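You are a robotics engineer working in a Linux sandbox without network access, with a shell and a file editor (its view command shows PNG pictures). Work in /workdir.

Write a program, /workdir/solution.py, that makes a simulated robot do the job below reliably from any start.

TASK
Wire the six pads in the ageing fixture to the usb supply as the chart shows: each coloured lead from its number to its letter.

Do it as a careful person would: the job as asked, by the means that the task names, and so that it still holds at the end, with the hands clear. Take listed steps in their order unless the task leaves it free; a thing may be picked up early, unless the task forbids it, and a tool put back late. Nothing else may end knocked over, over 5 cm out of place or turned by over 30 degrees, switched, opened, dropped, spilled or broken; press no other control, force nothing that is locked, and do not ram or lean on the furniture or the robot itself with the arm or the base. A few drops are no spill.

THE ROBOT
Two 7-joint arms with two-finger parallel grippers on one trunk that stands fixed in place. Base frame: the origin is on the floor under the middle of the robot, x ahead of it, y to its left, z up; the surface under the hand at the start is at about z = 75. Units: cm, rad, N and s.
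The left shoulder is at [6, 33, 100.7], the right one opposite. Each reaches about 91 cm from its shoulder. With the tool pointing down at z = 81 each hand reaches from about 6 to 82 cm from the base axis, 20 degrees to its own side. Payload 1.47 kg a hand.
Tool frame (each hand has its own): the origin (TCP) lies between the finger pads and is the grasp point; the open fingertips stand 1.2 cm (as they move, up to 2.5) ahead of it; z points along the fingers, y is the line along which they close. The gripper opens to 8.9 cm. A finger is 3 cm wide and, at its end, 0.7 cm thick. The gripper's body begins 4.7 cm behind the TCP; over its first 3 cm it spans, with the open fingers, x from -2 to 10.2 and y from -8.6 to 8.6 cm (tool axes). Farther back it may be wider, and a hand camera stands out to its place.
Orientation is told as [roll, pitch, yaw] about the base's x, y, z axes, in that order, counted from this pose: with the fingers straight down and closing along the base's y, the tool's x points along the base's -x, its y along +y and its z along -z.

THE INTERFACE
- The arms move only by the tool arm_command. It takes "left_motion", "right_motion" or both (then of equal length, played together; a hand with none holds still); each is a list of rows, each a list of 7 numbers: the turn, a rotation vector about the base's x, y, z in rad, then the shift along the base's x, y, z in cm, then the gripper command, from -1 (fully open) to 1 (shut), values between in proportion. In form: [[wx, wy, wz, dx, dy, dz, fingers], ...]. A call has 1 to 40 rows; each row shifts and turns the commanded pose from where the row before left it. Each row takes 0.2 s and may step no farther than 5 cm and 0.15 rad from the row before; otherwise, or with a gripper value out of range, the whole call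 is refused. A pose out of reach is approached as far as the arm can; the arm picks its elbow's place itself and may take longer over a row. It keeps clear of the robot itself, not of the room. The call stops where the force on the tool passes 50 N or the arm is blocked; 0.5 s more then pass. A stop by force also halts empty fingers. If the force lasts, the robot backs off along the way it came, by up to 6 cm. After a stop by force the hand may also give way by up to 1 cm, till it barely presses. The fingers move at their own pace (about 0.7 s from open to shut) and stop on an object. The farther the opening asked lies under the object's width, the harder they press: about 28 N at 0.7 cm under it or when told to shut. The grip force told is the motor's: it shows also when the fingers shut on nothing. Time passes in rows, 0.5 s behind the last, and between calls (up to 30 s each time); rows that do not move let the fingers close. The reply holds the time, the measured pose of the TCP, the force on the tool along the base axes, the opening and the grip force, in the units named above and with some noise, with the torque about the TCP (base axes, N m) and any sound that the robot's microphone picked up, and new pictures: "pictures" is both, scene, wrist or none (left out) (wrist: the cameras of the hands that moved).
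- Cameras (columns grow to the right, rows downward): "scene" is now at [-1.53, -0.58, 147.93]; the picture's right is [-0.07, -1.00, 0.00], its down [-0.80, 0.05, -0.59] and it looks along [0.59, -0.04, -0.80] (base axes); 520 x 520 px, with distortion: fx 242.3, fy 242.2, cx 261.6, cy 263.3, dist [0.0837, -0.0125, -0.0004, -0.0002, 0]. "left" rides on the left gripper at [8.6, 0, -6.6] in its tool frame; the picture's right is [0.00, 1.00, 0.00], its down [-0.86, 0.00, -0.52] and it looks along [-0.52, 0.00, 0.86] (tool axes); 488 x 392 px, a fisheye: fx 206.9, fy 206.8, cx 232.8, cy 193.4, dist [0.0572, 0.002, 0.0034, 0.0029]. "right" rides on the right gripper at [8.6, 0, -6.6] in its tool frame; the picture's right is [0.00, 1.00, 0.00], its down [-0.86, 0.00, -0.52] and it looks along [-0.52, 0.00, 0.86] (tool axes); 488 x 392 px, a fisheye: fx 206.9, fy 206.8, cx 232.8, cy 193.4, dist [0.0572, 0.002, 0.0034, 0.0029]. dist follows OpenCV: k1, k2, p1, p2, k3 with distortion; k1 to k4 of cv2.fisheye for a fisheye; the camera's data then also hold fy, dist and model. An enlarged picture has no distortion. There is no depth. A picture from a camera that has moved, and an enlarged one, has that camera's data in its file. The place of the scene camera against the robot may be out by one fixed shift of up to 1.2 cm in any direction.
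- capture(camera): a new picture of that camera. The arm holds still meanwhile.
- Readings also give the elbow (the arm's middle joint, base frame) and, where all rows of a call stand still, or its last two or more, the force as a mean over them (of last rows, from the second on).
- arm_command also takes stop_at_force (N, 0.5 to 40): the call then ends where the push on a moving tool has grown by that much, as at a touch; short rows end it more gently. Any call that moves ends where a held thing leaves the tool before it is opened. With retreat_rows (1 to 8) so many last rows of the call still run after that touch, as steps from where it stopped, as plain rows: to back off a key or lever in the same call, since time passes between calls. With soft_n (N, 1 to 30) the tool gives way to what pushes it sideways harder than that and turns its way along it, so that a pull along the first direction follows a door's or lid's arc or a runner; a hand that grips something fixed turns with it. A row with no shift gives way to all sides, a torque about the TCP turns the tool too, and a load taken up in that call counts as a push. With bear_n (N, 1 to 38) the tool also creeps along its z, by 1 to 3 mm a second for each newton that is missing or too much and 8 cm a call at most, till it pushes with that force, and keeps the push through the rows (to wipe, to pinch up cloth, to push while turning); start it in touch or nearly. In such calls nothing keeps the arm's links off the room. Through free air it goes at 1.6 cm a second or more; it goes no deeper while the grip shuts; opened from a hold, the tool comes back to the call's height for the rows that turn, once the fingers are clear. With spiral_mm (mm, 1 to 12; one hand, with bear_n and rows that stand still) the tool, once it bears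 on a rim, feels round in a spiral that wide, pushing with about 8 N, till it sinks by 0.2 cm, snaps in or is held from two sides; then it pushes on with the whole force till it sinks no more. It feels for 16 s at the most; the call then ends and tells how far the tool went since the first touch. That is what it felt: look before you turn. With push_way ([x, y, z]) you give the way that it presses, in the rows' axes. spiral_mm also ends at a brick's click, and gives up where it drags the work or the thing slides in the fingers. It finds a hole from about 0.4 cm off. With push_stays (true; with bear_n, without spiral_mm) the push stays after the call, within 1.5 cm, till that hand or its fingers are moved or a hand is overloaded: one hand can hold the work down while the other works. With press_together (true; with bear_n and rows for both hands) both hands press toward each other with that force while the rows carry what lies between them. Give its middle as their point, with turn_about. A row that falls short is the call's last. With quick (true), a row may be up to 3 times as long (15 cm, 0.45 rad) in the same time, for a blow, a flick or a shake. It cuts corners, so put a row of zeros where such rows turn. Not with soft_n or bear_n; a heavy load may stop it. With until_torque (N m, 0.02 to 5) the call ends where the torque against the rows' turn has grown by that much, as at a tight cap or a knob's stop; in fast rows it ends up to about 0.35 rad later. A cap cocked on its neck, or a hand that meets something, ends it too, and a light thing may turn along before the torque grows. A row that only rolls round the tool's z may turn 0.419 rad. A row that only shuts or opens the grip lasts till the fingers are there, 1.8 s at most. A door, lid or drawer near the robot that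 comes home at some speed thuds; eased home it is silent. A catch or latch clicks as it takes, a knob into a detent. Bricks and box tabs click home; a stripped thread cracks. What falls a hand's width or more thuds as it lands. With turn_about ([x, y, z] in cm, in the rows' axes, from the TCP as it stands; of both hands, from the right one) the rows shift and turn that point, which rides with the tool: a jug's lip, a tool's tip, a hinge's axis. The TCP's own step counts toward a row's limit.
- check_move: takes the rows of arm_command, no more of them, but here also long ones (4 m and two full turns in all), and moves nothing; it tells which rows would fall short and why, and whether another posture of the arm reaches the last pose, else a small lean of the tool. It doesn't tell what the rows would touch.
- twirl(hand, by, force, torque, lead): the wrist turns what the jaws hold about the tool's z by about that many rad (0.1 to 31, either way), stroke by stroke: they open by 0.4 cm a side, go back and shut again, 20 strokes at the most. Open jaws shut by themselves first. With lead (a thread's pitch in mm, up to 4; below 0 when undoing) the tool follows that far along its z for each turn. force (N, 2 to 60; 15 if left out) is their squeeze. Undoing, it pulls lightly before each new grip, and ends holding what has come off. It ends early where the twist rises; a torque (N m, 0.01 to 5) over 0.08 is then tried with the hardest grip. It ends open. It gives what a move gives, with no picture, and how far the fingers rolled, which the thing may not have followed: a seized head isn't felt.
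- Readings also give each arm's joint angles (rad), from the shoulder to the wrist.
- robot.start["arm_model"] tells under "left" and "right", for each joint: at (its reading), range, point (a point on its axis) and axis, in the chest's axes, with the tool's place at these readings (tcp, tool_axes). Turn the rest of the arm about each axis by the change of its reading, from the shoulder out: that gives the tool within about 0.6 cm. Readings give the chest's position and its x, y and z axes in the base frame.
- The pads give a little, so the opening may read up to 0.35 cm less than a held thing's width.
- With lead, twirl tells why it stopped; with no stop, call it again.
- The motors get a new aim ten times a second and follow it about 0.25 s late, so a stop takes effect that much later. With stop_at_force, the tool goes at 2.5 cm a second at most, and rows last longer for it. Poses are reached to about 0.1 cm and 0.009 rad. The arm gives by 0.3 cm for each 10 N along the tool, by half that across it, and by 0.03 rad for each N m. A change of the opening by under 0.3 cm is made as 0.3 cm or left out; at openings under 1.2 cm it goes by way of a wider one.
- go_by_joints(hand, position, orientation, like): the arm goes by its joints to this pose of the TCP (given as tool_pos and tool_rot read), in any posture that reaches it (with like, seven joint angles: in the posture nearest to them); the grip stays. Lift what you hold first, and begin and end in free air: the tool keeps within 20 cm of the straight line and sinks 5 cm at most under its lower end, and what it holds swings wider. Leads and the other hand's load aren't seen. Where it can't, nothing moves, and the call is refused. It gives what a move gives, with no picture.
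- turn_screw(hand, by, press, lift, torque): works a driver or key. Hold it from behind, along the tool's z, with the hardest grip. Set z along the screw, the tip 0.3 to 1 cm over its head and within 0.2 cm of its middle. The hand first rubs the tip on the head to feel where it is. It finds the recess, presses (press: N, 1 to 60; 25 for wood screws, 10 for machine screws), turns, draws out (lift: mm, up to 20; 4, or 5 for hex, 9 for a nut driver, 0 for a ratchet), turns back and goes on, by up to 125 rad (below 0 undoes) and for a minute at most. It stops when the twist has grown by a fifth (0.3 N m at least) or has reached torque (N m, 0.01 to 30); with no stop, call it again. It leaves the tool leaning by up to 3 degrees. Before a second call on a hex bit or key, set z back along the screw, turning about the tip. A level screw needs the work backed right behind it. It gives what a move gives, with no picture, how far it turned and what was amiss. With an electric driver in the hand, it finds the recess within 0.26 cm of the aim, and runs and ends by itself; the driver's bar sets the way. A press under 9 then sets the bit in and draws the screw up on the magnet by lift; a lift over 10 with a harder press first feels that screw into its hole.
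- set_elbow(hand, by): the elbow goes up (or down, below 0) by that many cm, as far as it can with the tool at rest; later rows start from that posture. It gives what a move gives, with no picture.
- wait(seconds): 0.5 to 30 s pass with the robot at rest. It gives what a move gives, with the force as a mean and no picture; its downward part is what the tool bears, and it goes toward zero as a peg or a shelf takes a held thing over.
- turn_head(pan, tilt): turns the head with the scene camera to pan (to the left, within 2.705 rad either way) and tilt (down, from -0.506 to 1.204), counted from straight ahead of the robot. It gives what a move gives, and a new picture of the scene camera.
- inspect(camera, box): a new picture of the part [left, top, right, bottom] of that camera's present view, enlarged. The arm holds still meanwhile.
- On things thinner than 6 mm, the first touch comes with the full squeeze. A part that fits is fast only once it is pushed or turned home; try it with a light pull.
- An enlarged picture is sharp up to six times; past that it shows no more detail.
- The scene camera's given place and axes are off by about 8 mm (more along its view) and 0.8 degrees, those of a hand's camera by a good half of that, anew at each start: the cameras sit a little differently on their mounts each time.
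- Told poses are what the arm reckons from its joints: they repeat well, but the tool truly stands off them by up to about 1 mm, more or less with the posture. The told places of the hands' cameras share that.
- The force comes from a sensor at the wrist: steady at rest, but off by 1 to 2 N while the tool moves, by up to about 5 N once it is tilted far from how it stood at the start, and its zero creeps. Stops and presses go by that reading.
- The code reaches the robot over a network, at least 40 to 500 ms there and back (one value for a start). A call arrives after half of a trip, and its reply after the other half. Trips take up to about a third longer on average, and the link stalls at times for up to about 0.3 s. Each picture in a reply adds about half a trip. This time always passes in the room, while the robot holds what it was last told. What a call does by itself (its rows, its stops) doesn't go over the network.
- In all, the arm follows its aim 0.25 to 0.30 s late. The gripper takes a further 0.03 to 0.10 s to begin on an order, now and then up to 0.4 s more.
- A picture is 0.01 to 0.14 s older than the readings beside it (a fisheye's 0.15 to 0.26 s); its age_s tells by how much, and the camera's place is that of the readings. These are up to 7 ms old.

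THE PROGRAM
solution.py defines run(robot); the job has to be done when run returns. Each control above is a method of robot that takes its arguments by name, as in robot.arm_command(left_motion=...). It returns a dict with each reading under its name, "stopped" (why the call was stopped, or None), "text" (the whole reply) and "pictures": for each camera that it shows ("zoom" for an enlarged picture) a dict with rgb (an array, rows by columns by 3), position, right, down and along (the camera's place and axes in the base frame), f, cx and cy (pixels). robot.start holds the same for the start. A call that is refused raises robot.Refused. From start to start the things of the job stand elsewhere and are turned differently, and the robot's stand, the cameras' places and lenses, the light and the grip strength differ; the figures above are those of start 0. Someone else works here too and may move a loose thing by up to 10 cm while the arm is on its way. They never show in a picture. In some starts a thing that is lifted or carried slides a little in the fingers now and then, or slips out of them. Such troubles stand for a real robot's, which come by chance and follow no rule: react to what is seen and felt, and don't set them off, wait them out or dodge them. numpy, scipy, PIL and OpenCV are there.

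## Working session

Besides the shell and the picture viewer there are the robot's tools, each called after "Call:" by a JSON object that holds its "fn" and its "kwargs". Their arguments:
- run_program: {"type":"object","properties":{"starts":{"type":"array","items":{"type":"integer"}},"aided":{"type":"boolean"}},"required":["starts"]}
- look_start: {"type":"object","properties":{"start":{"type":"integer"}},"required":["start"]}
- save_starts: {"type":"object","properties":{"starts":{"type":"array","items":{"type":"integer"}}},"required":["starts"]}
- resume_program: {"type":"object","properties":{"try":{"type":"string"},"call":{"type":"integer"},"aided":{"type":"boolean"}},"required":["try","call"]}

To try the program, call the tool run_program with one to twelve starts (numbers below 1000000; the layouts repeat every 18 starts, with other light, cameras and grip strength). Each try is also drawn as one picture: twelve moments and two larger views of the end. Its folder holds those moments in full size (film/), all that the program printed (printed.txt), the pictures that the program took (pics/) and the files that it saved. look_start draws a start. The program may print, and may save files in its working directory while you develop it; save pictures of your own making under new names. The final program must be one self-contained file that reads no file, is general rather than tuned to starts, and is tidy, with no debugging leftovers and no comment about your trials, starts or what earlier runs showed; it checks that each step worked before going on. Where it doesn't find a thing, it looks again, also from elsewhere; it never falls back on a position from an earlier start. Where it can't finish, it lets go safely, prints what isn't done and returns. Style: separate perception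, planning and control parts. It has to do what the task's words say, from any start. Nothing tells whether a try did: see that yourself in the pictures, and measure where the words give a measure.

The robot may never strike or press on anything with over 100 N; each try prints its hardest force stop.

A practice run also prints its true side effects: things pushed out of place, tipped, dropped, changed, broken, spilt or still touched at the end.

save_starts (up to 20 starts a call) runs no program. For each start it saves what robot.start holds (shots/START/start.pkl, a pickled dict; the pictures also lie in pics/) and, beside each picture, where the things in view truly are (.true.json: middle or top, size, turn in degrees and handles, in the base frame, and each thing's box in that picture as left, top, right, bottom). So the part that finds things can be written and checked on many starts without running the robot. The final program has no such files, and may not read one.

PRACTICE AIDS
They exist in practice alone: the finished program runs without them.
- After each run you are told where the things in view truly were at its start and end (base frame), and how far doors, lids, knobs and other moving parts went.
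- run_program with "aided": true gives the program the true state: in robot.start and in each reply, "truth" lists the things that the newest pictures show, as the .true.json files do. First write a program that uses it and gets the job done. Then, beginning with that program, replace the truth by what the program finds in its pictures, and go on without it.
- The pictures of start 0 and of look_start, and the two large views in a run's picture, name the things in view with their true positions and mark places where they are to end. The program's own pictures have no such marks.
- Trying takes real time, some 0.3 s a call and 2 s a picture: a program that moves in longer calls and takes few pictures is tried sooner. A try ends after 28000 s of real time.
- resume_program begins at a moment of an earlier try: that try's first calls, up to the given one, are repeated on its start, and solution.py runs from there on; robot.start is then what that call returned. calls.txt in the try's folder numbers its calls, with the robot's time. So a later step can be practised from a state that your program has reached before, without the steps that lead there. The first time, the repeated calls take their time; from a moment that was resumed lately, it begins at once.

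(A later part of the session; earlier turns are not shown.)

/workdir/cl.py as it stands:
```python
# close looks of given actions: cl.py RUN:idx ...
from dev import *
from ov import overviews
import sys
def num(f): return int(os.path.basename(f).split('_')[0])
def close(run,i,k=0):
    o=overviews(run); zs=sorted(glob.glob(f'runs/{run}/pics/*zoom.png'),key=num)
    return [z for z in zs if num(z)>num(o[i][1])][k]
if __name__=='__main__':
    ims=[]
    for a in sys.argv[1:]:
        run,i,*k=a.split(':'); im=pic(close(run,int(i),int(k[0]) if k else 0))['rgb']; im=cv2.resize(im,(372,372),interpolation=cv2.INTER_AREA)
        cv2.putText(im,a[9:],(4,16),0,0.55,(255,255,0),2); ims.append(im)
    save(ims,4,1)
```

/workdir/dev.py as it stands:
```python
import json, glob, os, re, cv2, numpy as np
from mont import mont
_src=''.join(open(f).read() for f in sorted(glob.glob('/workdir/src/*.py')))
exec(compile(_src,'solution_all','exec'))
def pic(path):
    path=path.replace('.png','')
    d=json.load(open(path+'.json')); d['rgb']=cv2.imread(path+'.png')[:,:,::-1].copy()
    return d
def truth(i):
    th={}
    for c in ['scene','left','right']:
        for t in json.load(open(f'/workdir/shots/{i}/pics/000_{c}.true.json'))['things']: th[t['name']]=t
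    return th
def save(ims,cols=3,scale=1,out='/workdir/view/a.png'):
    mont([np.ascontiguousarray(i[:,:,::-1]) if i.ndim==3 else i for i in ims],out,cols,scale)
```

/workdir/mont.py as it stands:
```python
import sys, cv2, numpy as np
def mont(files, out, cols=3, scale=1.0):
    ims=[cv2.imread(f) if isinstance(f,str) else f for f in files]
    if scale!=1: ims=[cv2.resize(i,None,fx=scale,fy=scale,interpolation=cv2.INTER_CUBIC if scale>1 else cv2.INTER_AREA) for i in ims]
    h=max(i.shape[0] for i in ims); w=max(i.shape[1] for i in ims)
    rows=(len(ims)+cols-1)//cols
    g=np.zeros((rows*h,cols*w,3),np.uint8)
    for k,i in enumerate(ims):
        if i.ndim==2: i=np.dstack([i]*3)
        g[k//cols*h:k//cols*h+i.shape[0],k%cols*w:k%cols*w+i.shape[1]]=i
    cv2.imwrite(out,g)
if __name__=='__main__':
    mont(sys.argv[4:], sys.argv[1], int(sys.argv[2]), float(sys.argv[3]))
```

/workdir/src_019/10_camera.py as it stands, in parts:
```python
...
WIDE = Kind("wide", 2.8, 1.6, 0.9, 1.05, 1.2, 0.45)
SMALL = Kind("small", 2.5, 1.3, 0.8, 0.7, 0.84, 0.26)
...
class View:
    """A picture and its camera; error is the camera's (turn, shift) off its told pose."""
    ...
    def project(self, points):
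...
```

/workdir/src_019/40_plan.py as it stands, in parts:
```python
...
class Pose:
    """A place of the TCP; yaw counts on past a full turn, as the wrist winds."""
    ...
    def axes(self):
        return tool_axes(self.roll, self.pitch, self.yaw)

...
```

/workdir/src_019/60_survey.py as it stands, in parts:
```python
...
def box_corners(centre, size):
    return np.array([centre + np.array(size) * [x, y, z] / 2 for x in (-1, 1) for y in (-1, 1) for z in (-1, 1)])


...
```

View /workdir/view/a.png

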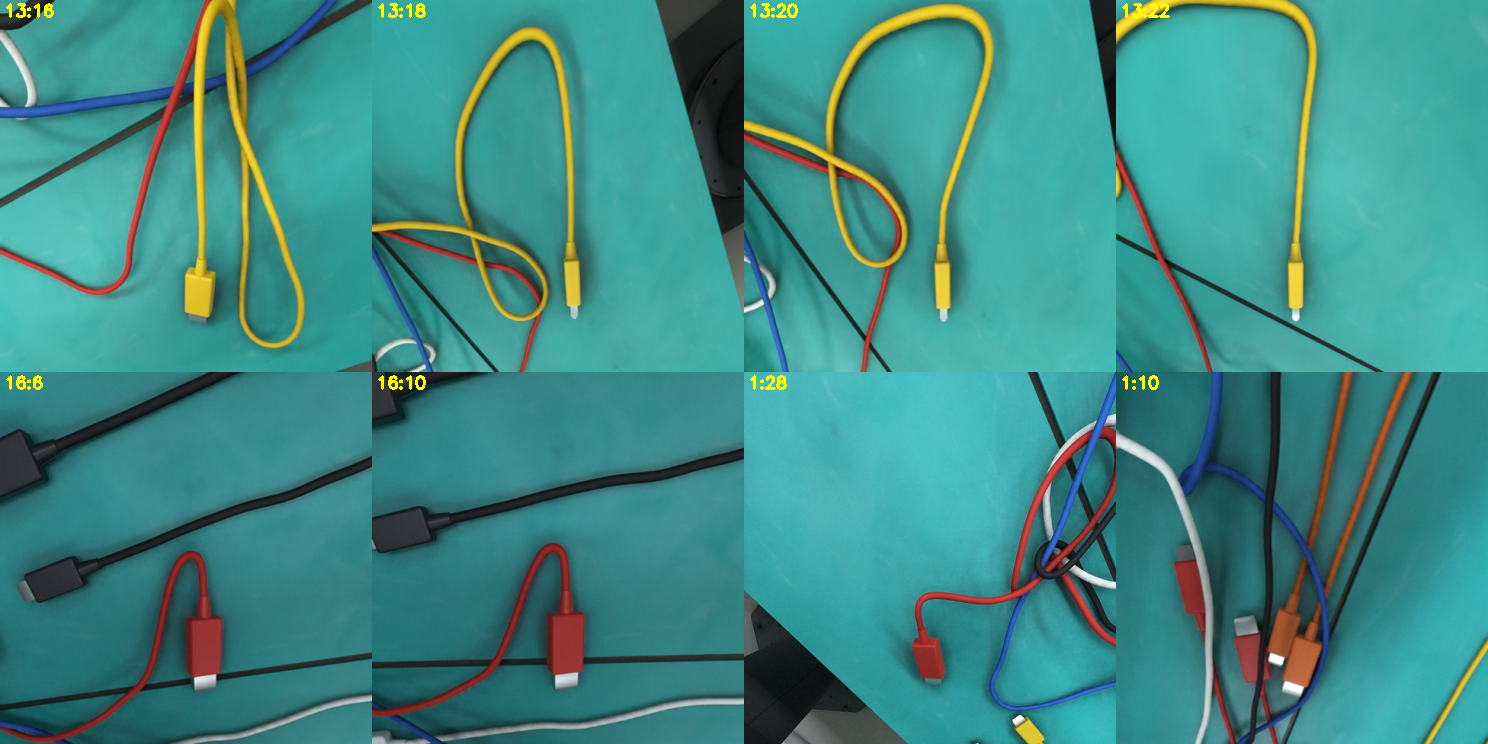

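```bash
cd /workdir && for s in 0 2 4 5 6 7 8 10 15; do echo "== $s"; python3 sm.py 019_start$s | grep -v -E '=> (dn-?0\.[0-2][0-9] )?g1\.[2-6][0-9] t-?0\.[0-3][0-9] p S[0-9]+ *(\[.*\])?$' | sed 's/ esc2.5/ e/; s/ w1\.[36]//'; done
```

```text
== 0
0 59 0+12 sblue 58,-18 r MOVE y-252 lean-0.17 L[0. 0.] => g1.37 laid(51 -21 0.34)
4 330 3+9 wblue 54,-19 r MOVE y-253 e L[0. 0.] => g1.63 laid(50 -18 0.26)
11 818 9+3 sblack 44,6 r y-109 L[0. 0.] => dn0.46 g1.31 laid(48 1 0.66)
13 948 10+2 wyellow 48,-13 s0.86 r MOVE off-0.9 y23 e L[-1. 0.] => dn0.63 g0.29
14 976 10+2 syellow 48,-13 r off-1.4 y32 e L[-0. 2.] => dn0.79 g0.0
15 1004 10+2 syellow 49,-13 s0.88 r off-1.0 y-316 e L[1.5 2.6] => dn0.68 g0.0
16 1046 10+2 wyellow 49,-13 s0.78 l MOVE off-1.2 y47 e L[0. 3.] => dn0.36 g0.25
17 1079 10+2 syellow 49,-13 l MOVE off0.4 y49 e L[-2. 3.5] => g1.27 laid(45 -10 0.27)
== 2
0 44 0+12 wwhite 55,3 r MOVE y-92  => g1.65 laid(51 -0 0.24)
1 86 0+12 swhite 60,2 r SWEEP => swept
2 118 0+12 wblue 56,-10 l MOVE y67  => g1.65 laid(52 -8 0.14)
3 159 0+12 sblue 60,-12 r SWEEP => dn0.19 swept
5 253 1+11 worange 49,-19 l y119 L[ 1. -0.] => ld-0.14 g1.65 t0.17 p S19 
11 595 7+5 sblack 40,6 r y-142 L[1. 0.] => dn0.17 g1.33 t-0.05 p*3 S19 [0.04 -0.26]
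13 739 9+3 sred 51,4 r y-119 L[0. 0.] => g1.33 t-0.02 p*6 S19 
== 4
0 52 0+12 sred 41,14 r MOVE y-94 L[0. 0.] => g1.27 laid(40 7 0.18)
1 105 0+12 wwhite 45,14 r MOVE y-109  => g1.64 laid(43 3 0.18)
2 152 0+12 swhite 50,12 r SWEEP => dn0.42 swept
3 182 0+12 swhite 48,12 l MOVE y48 lean-0.17  => g1.36 laid(44 -4 0.28)
4 229 0+12 sblue 47,-19 r off-1.4 y-262 lean-0.17 e L[0. 0.] => dn0.27 g0.0
5 271 0+12 sblue 48,-19 r off-1.4 y-263 lean-0.17 e L[-0.9 -0.5] => dn0.30 g0.0
6 310 0+12 sblue 48,-19 r y-263 lean-0.17 L[0. 0.] => dn0.26 g0.0
7 348 0+12 sblue 49,-19 l MOVE off0.4 y94 lean-0.17 L[0. 0.] => g1.33 laid(39 -21 0.44)
== 5
0 52 0+12 wwhite 51,3 r MOVE y-102 lean0.09  => g1.66 laid(47 -1 0.20)
1 100 0+12 swhite 55,2 r SWEEP => dn0.48 swept
2 129 0+12 swhite 54,2 r SWEEP => swept
5 290 2+10 sblue 54,-14 r y-271 lean-0.17  => dn0.23 g0.0
6 327 2+10 wblue 49,-14 s0.96 l MOVE off-1.9 y89 e L[-0. 1.] => g1.63 laid(46 -14 0.22)
7 378 2+10 sblue 54,-14 r SWEEP => swept
9 479 3+9 wblue 45,-11 l y83  => g1.63 t0.19 p*3 S19 
17 1020 11+1 sorange 40,-4 r y-264 L[ 1. -0.] => dn0.80 g0.13
18 1058 11+1 sorange 40,-5 r off-1.4 y-260 L[ 0. -1.] => dn0.17 g1.31 laid(43 2 0.44)
19 1143 11+1 sorange 43,3 r y-241 L[0. 0.] => ld0.12 g1.31 t0.04 p S20 
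== 6
0 44 0+12 sblue 54,2 l MOVE off0.5 y102 lean-0.17  => g1.36 laid(47 2 0.34)
1 86 0+12 wwhite 50,11 r MOVE y-88  => g1.63 laid(45 12 0.20)
2 126 0+12 swhite 54,11 l SWEEP => swept
6 329 3+9 sblue 37,17 l y130 L[0. 0.] => dn0.58 g0.0
7 357 3+9 sblue 37,17 l y130 L[1. 0.] => dn0.46 g0.0
8 384 3+9 sblue 37,17 l y129 L[0. 1.] => dn0.65 g0.0
9 409 3+9 sblue 37,17 l MOVE off-1.7 y129 L[0. 0.] => g1.27 laid(39 9 0.16)
13 636 6+6 wblack 31,13 r y-96  => g1.63 t0.45 p S19 
17 874 10+2 syellow 42,-4 s1.06 l y151 e L[1.5 2.6] => dn0.70 g0.0
18 900 10+2 syellow 44,-4 l MOVE off1.7 y139 e L[ 1. -0.] => dn0.53 g0.0
19 928 10+2 syellow 43,-4 l off-1.1 y151 e L[1.5 2.6] => ld0.13 dn0.91 g0.0
20 952 10+2 syellow 43,-4 l MOVE off0.5 y141 e L[1.5 2.6] => dn0.77 g0.0
21 977 10+2 wyellow 44,-4 s0.85 l y130 e L[1.5 2.6] => dn0.88 g0.0
22 1003 10+2 wyellow 45,-4 s0.89 l off-1.3 y128 e L[1.5 2.6] => !!['thud'] stopped in row 4 (left ha dn0.60 g0.0
23 1032 10+2 syellow 44,-4 l off-1.4 y137 L[1.7 1. ] => dn0.31 g1.27 t0.18 p*3 S19 [0.02 -0.24]
== 7
7 545 7+5 wwhite 44,6 l y16 L[0. 0.] => ld0.11 dn0.87 g0.0
8 571 7+5 wwhite 44,6 l y18 L[1. 0.] => dn0.87 g0.0
9 598 7+5 wwhite 44,6 l y19 L[-1. 0.] => dn0.82 g0.13
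10 629 7+5 wwhite 45,5 l y28 L[0. 0.] => dn0.85 g0.0
11 660 7+5 wwhite 44,5 l y27 L[ 1. -0.] => dn0.79 g0.68
12 689 7+5 wwhite 45,4 l off-1.3 y17 L[0. 0.] => dn0.15 g1.64 !!['pop'] None t0.01 p S19  OUT white small
13 754 7+5 swhite 46,-10 l y-50 L[1. 0.] => dn0.15 g1.4 t0.20 p S22 [0.08 0.15]
16 969 10+2 syellow 29,-7 l y96  => g1.33 t0.14 p*6 S19 
== 8
0 46 0+12 sred 55,2 r MOVE off-1.8 y-101 lean0.17  => g1.37 laid(46 6 0.33)
5 336 4+8 sblue 53,-9 l y102 lean-0.17  => g0.0
6 364 4+8 wblue 49,-10 l MOVE y105  => g1.65 laid(41 -1 0.24)
7 404 4+8 sblue 54,-7 l SWEEP => dn-0.22 swept
10 548 6+6 swhite 53,19 l MOVE y278 lean0.17 L[0. 0.] => dn-0.18 g1.37 laid(42 14 0.21)
14 774 9+3 swhite 40,15 r y-158 L[0. 0.] => dn0.69 g0.0
15 801 9+3 swhite 39,15 r y-160 L[ 1. -0.] => dn0.64 g0.0
16 828 9+3 swhite 39,15 r y-160 L[-0. -1.] => entry
17 848 9+3 swhite 40,15 s0.90E r off-1.4 y-158 L[ 0.9 -0.5] => g0.81 *roll0 laid(35 13 -0.04)
18 891 9+3 swhite 35,12 r y-146  => g1.37 t0.30 p*3 S21 
== 10
0 45 0+12 sblue 59,-3 l MOVE off1.0 y107 lean-0.09 L[-0.5 0.9] => g1.33 laid(51 -5 0.17)
1 93 0+12 swhite 58,12 l MOVE y273 lean0.17  => dn0.11 g1.33 laid(53 5 0.46)
2 142 0+12 wwhite 54,12 l y295 L[0. 0.] => dn0.19 g1.64 t0.17 p*3 S20 [0.01 -0.35]
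3 216 1+11 swhite 50,4 r y-129 e L[0. 0.] => g1.33 t-0.00 p*3 S19 
== 15
0 47 0+12 wblue 50,-17 l MOVE y94  => g1.65 laid(47 -13 0.19)
1 94 0+12 sblue 55,-17 r SWEEP => dn0.35 swept
6 407 4+8 swhite 53,9 r MOVE y-64 lean0.17 L[1. 0.] => g1.35 laid(45 6 0.32)
12 758 9+3 sblack 39,9 r y-113 L[0. 0.] => dn0.73 g0.15
13 788 9+3 sblack 40,8 r y-109 e L[0. 0.] => dn0.16 g1.32 SNAG[-0.3, -0.2, 0.2]
14 828 9+3 sblack 48,-7 r y-67 L[ 0.9 -0.5] => dn0.49 g0.0
```

```bash
cd /workdir && python3 cl.py 019_start7:{7,12} 019_start8:{14,5} 019_start6:{6,17,22} 019_start0:13 019_start5:{17,5} 019_start15:12 019_start4:4; grep -B3 -A2 thud runs/019_start6/log.txt | cut -c1-260
```

```text
  close ['wide yellow (45.0 -4.3) 128deg s0.89', 'small yellow (44.8 -4.2) 130deg s1.17']
  plan wide yellow (45.0 -4.3) 128deg s0.89 | l direct w1.6 off-1.3 yaw128 lean0.00 esc2.5 cost6.2 entry[1.5 2.6]
  landed 0.05 1015s [42.85, -5.81, 78.65, -0.0, 0.0, 2.24] F [1.0, -0.2, 0.7] w 0.0 22.9 
  !! 1023.9 arm_command ['thud'] stopped in row 4 (left hand): the force on the tool changed by as much as was asked; the commanded pose now lies on the row's line, as far along as the tool got
  down 0.60 1024s [45.68, -5.31, 78.3, 0.0, -0.01, 2.23] F [0.8, 0.0, 0.0] w 2.28 0.1 stopped in row 4 (left hand): the force on the too
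  grip 1025s [45.7, -5.32, 78.31, 0.0, -0.0, 2.23] F [0.9, -0.1, 0.0] w 0.0 22.4 
1032 seated 10 seen 2 small yellow (44.2 -4.7) 135deg s1.60 | l direct w1.3 off-0.7 yaw135 lean0.00 esc0.0 cost7.3 entry ['thud']
  close ['wide yellow (44.1 -4.7) 136deg s0.85', 'small yellow (44.0 -4.7) 137deg s1.34']
  plan small yellow (44.0 -4.7) 137deg s1.34 | l direct w1.3 off-1.4 yaw137 lean0.00 esc0.0 cost3.7 entry[1.7 1. ]
```

View /workdir/view/a.png

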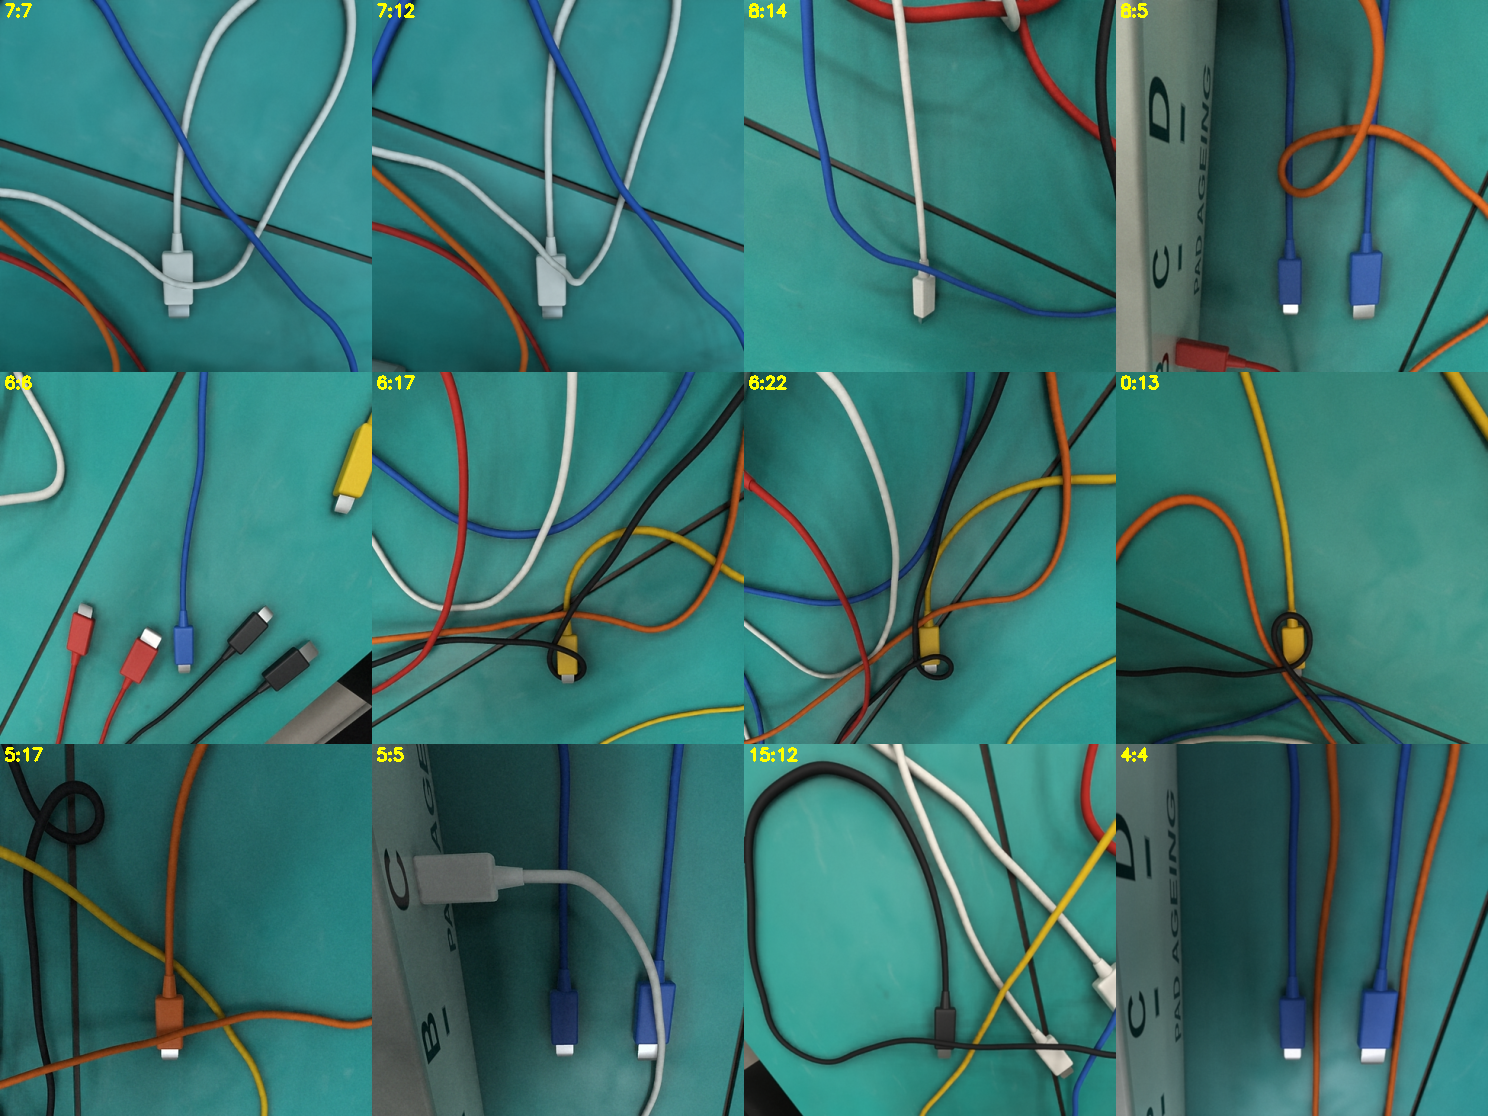

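```bash
cd /workdir
cat > hv.py <<'E'
from dev import *
import pickle,sys
def load(a):
    run,i=a.split(':'); d=pickle.load(open(f'runs/{run}/hand{int(i):02d}.pkl','rb'))
    v=d['pose']; d['P']=Pose(v[:3],v[5],v[4],v[3]); d['view']=View(d['picture'],d['error']); d['K']=WIDE if d['kind']=='wide' else SMALL
    return d
if __name__=='__main__':
    ims=[]
    for a in sys.argv[1:]:
        d=load(a); im=d['view'].rgb.copy(); k=d['K']; P=d['P']
        c=d['tip']+[k.length/2+k.tip_length,0,0]
        for p in box_corners(c,(k.length,k.width,k.height)):
            cv2.circle(im,tuple(np.int32(d['view'].project(P.position+P.axes()@p))),3,(255,0,255),-1)
        im=cv2.resize(im[60:-60,110:-110],None,fx=0.93,fy=0.93,interpolation=cv2.INTER_AREA); cv2.putText(im,a[9:],(4,16),0,0.55,(255,255,0),2); ims.append(im)
    save(ims,6,1)
E
python3 hv.py 019_start16:{3,4,13,15,19,22} 019_start7:{12,13} 019_start1:{9,20} 019_start8:18 019_start2:11
```

```text
(no output)
```

View /workdir/view/a.png

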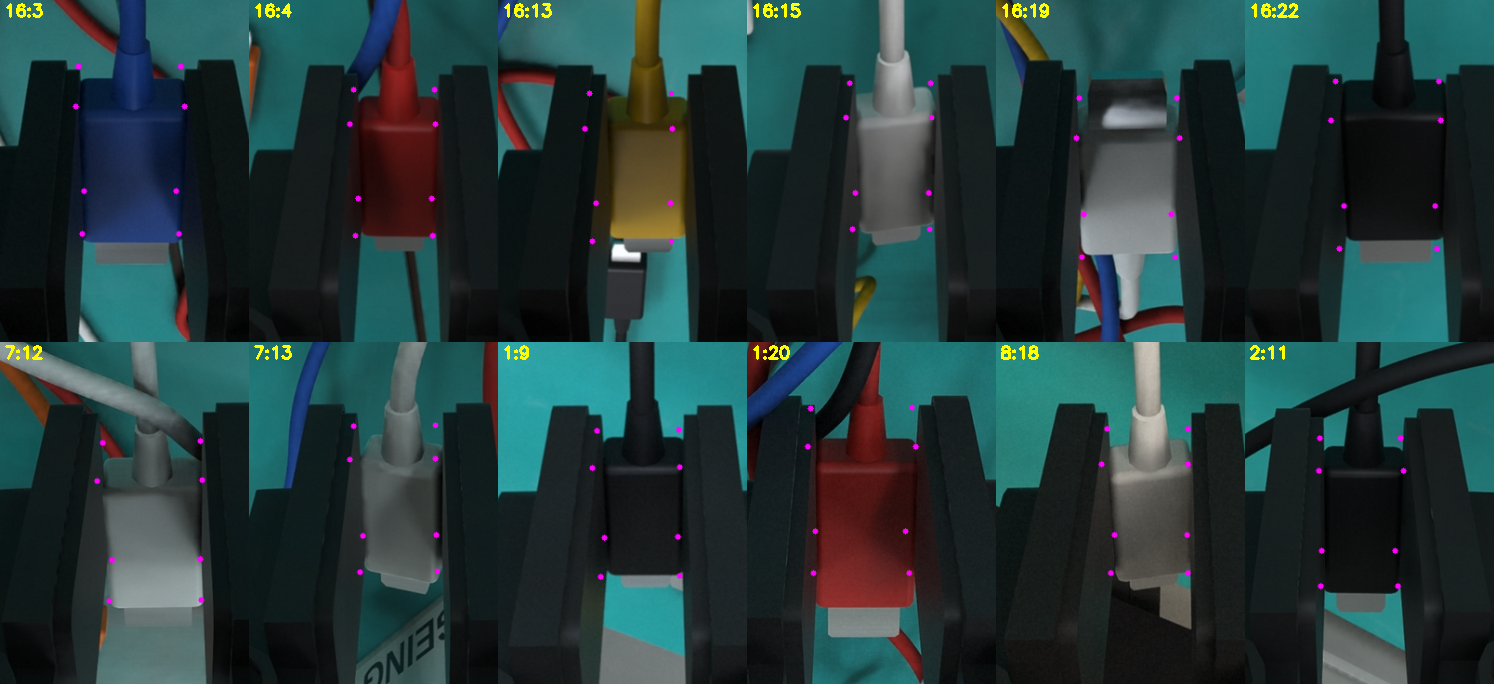

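```bash
cd /workdir && wc -l src/*.py && cat build.sh dbg.py
```

```text
  138 src/10_camera.py
  213 src/20_bench.py
   38 src/25_calib.py
  229 src/30_plugs.py
  344 src/40_plan.py
  157 src/50_control.py
   82 src/60_survey.py
  278 src/70_job.py
 1479 total
#!/bin/bash
# usage: build.sh [extra file appended]
cd /workdir; cat src/*.py $1 > solution.py; python3 -m py_compile solution.py
_LOG=[]
TIME_CAP=1400
import pickle
def keep(view,**k):
    n=sum(l[:1].isdigit() and ' seated ' in l for l in _LOG)-1; pickle.dump(dict(picture=view.picture,**k),open('hand%02d.pkl'%n,'wb'))
def log(*a):
    _LOG.append(' '.join(str(x) for x in a)); open('log.txt','w').write('\n'.join(_LOG)+'\n')
def describe(g):
    if isinstance(g,Plug): return '%s %s (%.1f %.1f) %.0fdeg s%.2f%s'%(g.kind.name,g.colour,*g.centre[:2],np.degrees(g.yaw),g.fit,'E'*g.on_edge)
    if isinstance(g,Sweep): return describe(g.plug)+' | %s SWEEP %s %s cost%.1f'%(g.hand[0],g.pose.vector().round(1),g.way.round(1),g.cost)
    return describe(g.plug)+' | %s %s w%.1f off%.1f yaw%.0f lean%.2f esc%.1f cost%.1f entry%s'%(g.hand[0],'direct' if g.direct else 'MOVE',g.width,(g.pose.position-g.plug.centre)@heading(g.plug.yaw),np.degrees(g.pose.yaw),g.pose.roll,np.linalg.norm(g.escape),g.cost,'' if g.landing is None else g.hover().offset(g.landing.position)[:2].round(1))
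def show(arm, tag=''):
    r=arm.rig.readings
    log(tag, '%.0fs'%r['time'], arm.pose.vector().round(2).tolist(), 'F', arm.reading('wrist_force').tolist(), 'w', arm.opening, arm.reading('grip_force'), (r['stopped'] or '')[:50])
def finish(job):
    print('seated',len(job.bench.seated),'actions',sum(not l.startswith(' ') and '|' in l for l in _LOG),'probes',sum(l.startswith('  probe') for l in _LOG),'pops',sum(l.startswith('  !!') and 'pop' in l for l in _LOG))
```

```bash
cd /workdir && cat src/70_job.py
```

```text
class Seating:
    """Pushes a held plug into its socket by feel; tip is where its end is in the tool frame."""

    SEARCH = sorted(product((0, -0.15, 0.15), (0, 0.24, -0.24, 0.48, -0.48, 0.72)),
                    key=lambda spot: np.hypot(spot[0] / 0.08, (spot[1] - 0.03) / 0.26))

    def __init__(self, arm, kind, tip, socket):
        self.arm, self.kind, self.tip, self.socket = arm, kind, tip, socket
        self.forward = heading(socket.yaw)
        self.rest = arm.force

    def place(self):
        """How deep in the slot the plug's end is, how far to its left and over it."""
        pose = self.arm.pose
        return self.socket.offset(pose.position + pose.axes() @ self.tip)

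    def aimed(self, before, aside=0.0, up=0.0):
        """The pose that has the plug's end this far before the slot, beside it and over it."""
        socket = self.socket
        return socket.shifted(-before * self.forward + aside * across(socket.yaw) + (up - 0.03) * UP
                              - socket.axes() @ self.tip)

    def bear(self, push, shift=0.0):
        """Makes the load on the plug a straight push of this size."""
        self.arm.press(push * self.forward + self.arm.force - self.rest, shift)
        log('  bear', push, self.place().round(2), (self.arm.force - self.rest).round(1), self.arm.reading('wrist_torque'), self.arm.opening, self.arm.rig.sounds) #DBG

    def touch_face(self):
        """Finds how far the plug stands out of the fingers, by a touch over the slot."""
        arm = self.arm
        if not arm.move(self.aimed(1.2, 0, 1.0), step=0.5, stop_at_force=5.0):
            return False
        touched = arm.feel(2.8 * self.forward, 2.5, step=0.15)
        slid = self.place()[0]
        log('  touch %.2f' % slid, touched) #DBG
        self.tip = self.tip + [slid, 0, 0]
        arm.move(arm.pose.shifted(-0.3 * self.forward))
        return touched and slid > -1.0 and -self.tip[0] > FINGER_WIDTH / 2 + self.kind.tip_length

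    def push_home(self):
        """Pushes harder step by step, rocking the plug if it binds; tells whether it snapped in."""
        arm = self.arm
        for push, rock in ((15, 0), (17, 0), (19, 0), (20, 0), (20, -0.1), (21, 0.18), (22, -0.26), (24, 0)):
            if arm.rig.heard("snap"):
                return True
            if self.place()[0] > self.kind.tip_length + 0.3:
                return False
            if rock:
                arm.rock(rock * across(self.socket.yaw), self.tip)
            self.bear(push)
        return arm.rig.heard("snap")

    def holds_fast(self):
        """Tries the plug with a light pull."""
        depth = self.place()[0]
        self.bear(-2.5)
        return self.place()[0] > depth - 0.2

    def run(self):
        """Tells whether the plug is seated; if not, it is held clear of the socket."""
        arm, jams = self.arm, 0
        if not self.touch_face():
            return False
        arm.rig.heard("snap")
        for aside, up in self.SEARCH:
            arm.settle(self.aimed(0.3, aside, up))
            self.rest = arm.force
            log('  probe', aside, up, self.place().round(2)) #DBG
            self.bear(12, -self.place()[0] * self.forward)
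            entered = self.place()[0] > 0.08
            if entered and self.push_home() and self.holds_fast():
                return True
            if entered or (aside, up) == (0, 0.45): arm.rig.enlarge(arm.hand, box_corners(self.socket.position - 1.5 * self.forward, (5, 3, 2))) #DBG
            arm.press(arm.force - self.rest, -(self.place()[0] + 0.3) * self.forward)
            jams += entered
            if arm.opening < 0.5 or jams == 2 or entered and not self.touch_face():
                break
        return False


class Job:
    """Wires the leads one plug at a time, looking at the table anew before each."""

    def __init__(self, rig, bench):
        self.rig, self.bench = rig, bench
        self.tries = defaultdict(list)
        self.rolls = defaultdict(int)

    def overview(self):
        panels = self.bench.panels
        middle = (panels[0].centre + panels[1].centre) / 2 * [1, 1, 0] + [-17, 0, TABLE_Z]
        views = [self.rig.enlarge("scene", box_corners(middle + [0, y, 0], (38, 48, 0))) for y in (-23, 23)]
        for colour, kind in list(self.bench.seated):
            if any(self.bench.wiring[colour, kind] in find_slots(view, panels[kind is SMALL], 0.5) for view in views):
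                log('  OUT', colour, kind.name) #DBG
                self.bench.seated.remove((colour, kind))
        return TableMap(views, panels, middle, (42, 110), 0.08)

    def look_closely(self, arm, grip):
        """The grip, planned anew from the hand's own picture; None if the plug isn't there."""
        arm.set_opening(opening_for(grip.width))
        pose = look_pose(grip, self.bench)
        if not arm.move(pose.shifted([-4, 0, 3]), pose, settle=1):
            return None
        near = grip.plug.centre
        view = self.rig.enlarge(arm.hand, box_corners(near - 2 * heading(grip.plug.yaw), (13, 13, 0)))
        table = TableMap([view], self.bench.panels, near, (26, 26), 0.05)
        fits = [table.fit_plug(grip.plug.colour, kind, near) for kind in self.bench.loose_kinds(grip.plug.colour)]
        plug = max(fits, key=lambda plug: plug.score)
        log('  close', [describe(p) for p in fits]) #DBG
        if plug.fit < 0.5:
            return None
        around, tries = Surroundings(table, plug), self.tries[plug.end]
        grip = plan_grip(around, self.bench, [arm.hand], tries, grip.direct)
        return grip and replace(grip, landing=plan_landing(around, grip, self.bench, tries))

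    def reach_round(self, arm, grip):
        """Brings the open fingers to just over the lead; among other cords they come in shut."""
        hover = grip.hover()
        landing = grip.landing or hover
        arm.set_opening(0.0 if grip.landing else opening_for(grip.width))
        if not arm.move(landing.withdrawn(5.0), landing.withdrawn(1.5 if grip.landing else 0.5), step=3.0):
            return False
        if grip.landing:
            arm.feel(landing.position - arm.pose.position, 2.5, step=0.25)
            show(arm, '  landed %.2f' % (arm.pose.position[2] - landing.position[2])) #DBG
            hover = hover.shifted(max(arm.pose.position[2] - landing.position[2], 0.0) * UP)
            if not arm.move(hover, step=0.3, stop_at_force=3.0):
                show(arm, '  entry failed') #DBG
                return False
            arm.grip(opening_for(grip.width))
        arm.settle(hover.withdrawn(0.0 if grip.landing else 0.4))
        return True

    def take(self, arm, grip):
        """Lowers the fingers round the lead and shuts them; gives the width of what they hold."""
        pose = grip.pose
        if not self.reach_round(arm, grip):
            return 0.0
        onto_table = grip.width == CORD or pose.roll != 0
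        arm.feel(pose.withdrawn(-0.15 * onto_table).position - arm.pose.position, 2.5, step=0.2)
        show(arm, '  down %.2f' % (arm.pose.position[2] - pose.position[2])) #DBG
        arm.grip(0.0)
        show(arm, '  grip') #DBG
        if arm.opening > grip.width + 0.14 and not onto_table:
            arm.grip(opening_for(grip.width) + 0.3)
            arm.settle(arm.pose.withdrawn(0.25))
            arm.grip(0.0)
            show(arm, '  high') #DBG
        return arm.opening

    def let_go(self, arm):
        if arm.fingers > 0:
            arm.grip(max(arm.opening + 0.7, 1.3))
        arm.move(arm.pose.withdrawn(5.0), step=1.5)

    def carry(self, arm, poses):
        """Carries the held lead through the poses, giving way to a snag; tells whether it got there."""
        width = arm.opening
        for pose in poses:
            arrived = (arm.move(pose, step=0.5, stop_at_force=3.5)
                       or abs(arm.opening - width) < 0.2 and arm.move(pose, step=0.25, stop_at_force=3.5))
            show(arm, '  carried') #DBG
            if not arrived or abs(arm.opening - width) > 0.2:
                return False
        return True

    def lay_down(self, arm, grip, table, turn=0.0, lean=0.0):
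        """Lays the held plug on a free spot."""
        goal = (plan_laying(grip, table, self.bench, turn, lean) or plan_laying(grip, table, self.bench, -turn, lean)
                or grip.pose)
        log('  lay', goal.vector().round(1)) #DBG
        if not self.carry(arm, carry_path(arm.pose, goal, self.bench)):
            goal = replace(arm.pose, position=arm.pose.position * [1, 1, 0] + grip.pose.position[2] * UP)
        if arm.opening > 0.5:
            arm.move(goal.shifted(1.2 * UP), step=0.5, stop_at_force=3.0)
            arm.feel((goal.position[2] - arm.pose.position[2]) * UP, 2.5, step=0.2)
        show(arm, '  laid') #DBG

    def roll_over(self, arm, grip, table):
        """Lays down a plug that was on its edge, tipped and turned another way each time."""
        count = self.rolls[grip.plug.end]
        self.rolls[grip.plug.end] += 1
        log('  *roll%d' % count) #DBG
        self.lay_down(arm, grip, table, (0.0, 0.0, 1.4, -1.4)[count % 4], 0.7 * (-1) ** count)

    def sweep(self, arm, sweep):
        """Brings the shut fingertips straight down behind a plug and draws it out from the box."""
        arm.set_opening(0.0)
        if (arm.move(sweep.pose.withdrawn(12.0).shifted(2.0 * UP), sweep.pose.withdrawn(6.0).shifted(3.0 * UP))
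                and arm.move(sweep.pose.shifted(2.0 * UP), step=0.5, stop_at_force=4.0)):
            arm.settle(sweep.pose.shifted(1.3 * UP))
            arm.feel(-1.5 * UP, 2.5, step=0.2)
            show(arm, '  down %.2f' % (arm.pose.position[2] - sweep.pose.position[2])) #DBG
            if arm.pose.position[2] < sweep.pose.position[2] + 0.6:
                arm.move(arm.pose.shifted(sweep.way), step=0.3, stop_at_force=8.0)
                show(arm, '  swept') #DBG
                arm.move(arm.pose.shifted(0.6 * self.bench.forward))
        arm.move(arm.pose.shifted(2.0 * UP), arm.pose.withdrawn(8.0), step=1.5)

    def seat(self, arm, grip, tip):
        """Carries the held plug to its socket and pushes it home; tells whether it is seated."""
        plug = grip.plug
        seating = Seating(arm, plug.kind, tip, self.bench.socket(*plug.end))
        if self.carry(arm, carry_path(arm.pose, seating.aimed(1.2), self.bench)) and seating.run():
            self.bench.seated.add(plug.end)
            panel = self.bench.panels[plug.kind is SMALL]
            panel.centre = panel.centre + 0.6 * seating.place()[1] * across(panel.yaw)
            return True
        return False

    def handle(self, arm, grip, table):
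        """Takes a plug and seats it, or else moves it to where that will be easier."""
        kind, width = grip.plug.kind, self.take(arm, grip)
        taken = arm.pose
        freed = taken.withdrawn(0.3).shifted(grip.escape + 0.15 * np.linalg.norm(grip.escape) * UP)
        way_up = [taken.withdrawn(0.3), freed][:1 + bool(grip.escape.any())] + [freed.withdrawn(CARRY_Z - freed.position[2])]
        tip = (grip.plug.centre - taken.position) @ taken.axes() * [1, 0, 1] - [kind.length / 2 + kind.tip_length, 0, 0]
        if grip.width == CORD:
            if abs(width - CORD) < 0.16:
                self.carry(arm, [taken.withdrawn(0.3), freed, taken.shifted(grip.escape)])
        elif abs(width - kind.width) < 0.14:
            lifted = self.carry(arm, way_up[-2:])
            self.snapshot(arm, grip, tip) #DBG
            deep = taken.position[2] < grip.pose.position[2] + 0.45
            if not (lifted and deep and grip.direct and self.seat(arm, grip, tip)) and arm.opening > 0.5:
                self.lay_down(arm, grip, table)
        elif abs(width - kind.height) < 0.14:
            self.carry(arm, way_up[-2:])
            self.snapshot(arm, grip, tip) #DBG
            self.roll_over(arm, grip, table)
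        self.let_go(arm)

    def snapshot(self, arm, grip, tip): #DBG
        pose = arm.pose #DBG
        view = self.rig.enlarge(arm.hand, pose.position + box_corners(np.array([0, 0, 1.5]), (6, 4, 3)) @ pose.axes().T) #DBG
        keep(view, hand=arm.hand, pose=pose.vector(), tip=tip, colour=grip.plug.colour, kind=grip.plug.kind.name, error=self.rig.errors[arm.hand], width=arm.opening) #DBG

    def run(self):
        bench = self.bench
        for _ in range(60):
            if self.rig.readings['time'] > TIME_CAP: break #DBG
            table = self.overview()
            if len(bench.seated) == len(bench.wiring):
                return
            plugs = [plug for colour in COLOURS if bench.loose_kinds(colour)
                     for plug in table.plugs(colour, bench.loose_kinds(colour))]
            action = plan_next(table, plugs, bench, self.tries)
            if action is None:
                raise Unfinished("no plug to take")
            log('%.0f' % self.rig.readings['time'], 'seated', len(bench.seated), 'seen', len(plugs), describe(action), self.rig.sounds) #DBG
            self.rig.sounds = [] #DBG
            arm = self.rig.arms[action.hand]
            if isinstance(action, Sweep):
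                self.sweep(arm, action)
            else:
                grip = self.look_closely(arm, action)
                if grip:
                    log('  plan', describe(grip)) #DBG
                    self.handle(arm, grip, table)
                    action = grip
            self.tries[action.plug.end].append(action)
            arm.park()
        self.overview() #DBG


def run(robot):
    rig = Rig(robot)
    for arm in rig.arms.values():
        arm.park()
    panels, wide = survey_panels(rig)
    wiring, views = survey_chart(rig, panels, wide)
    job = Job(rig, Bench(calibrate(rig, panels, views), wiring))
    try:
        job.run()
    except Unfinished as trouble:
        print(trouble)
    finish(job) #DBG
```

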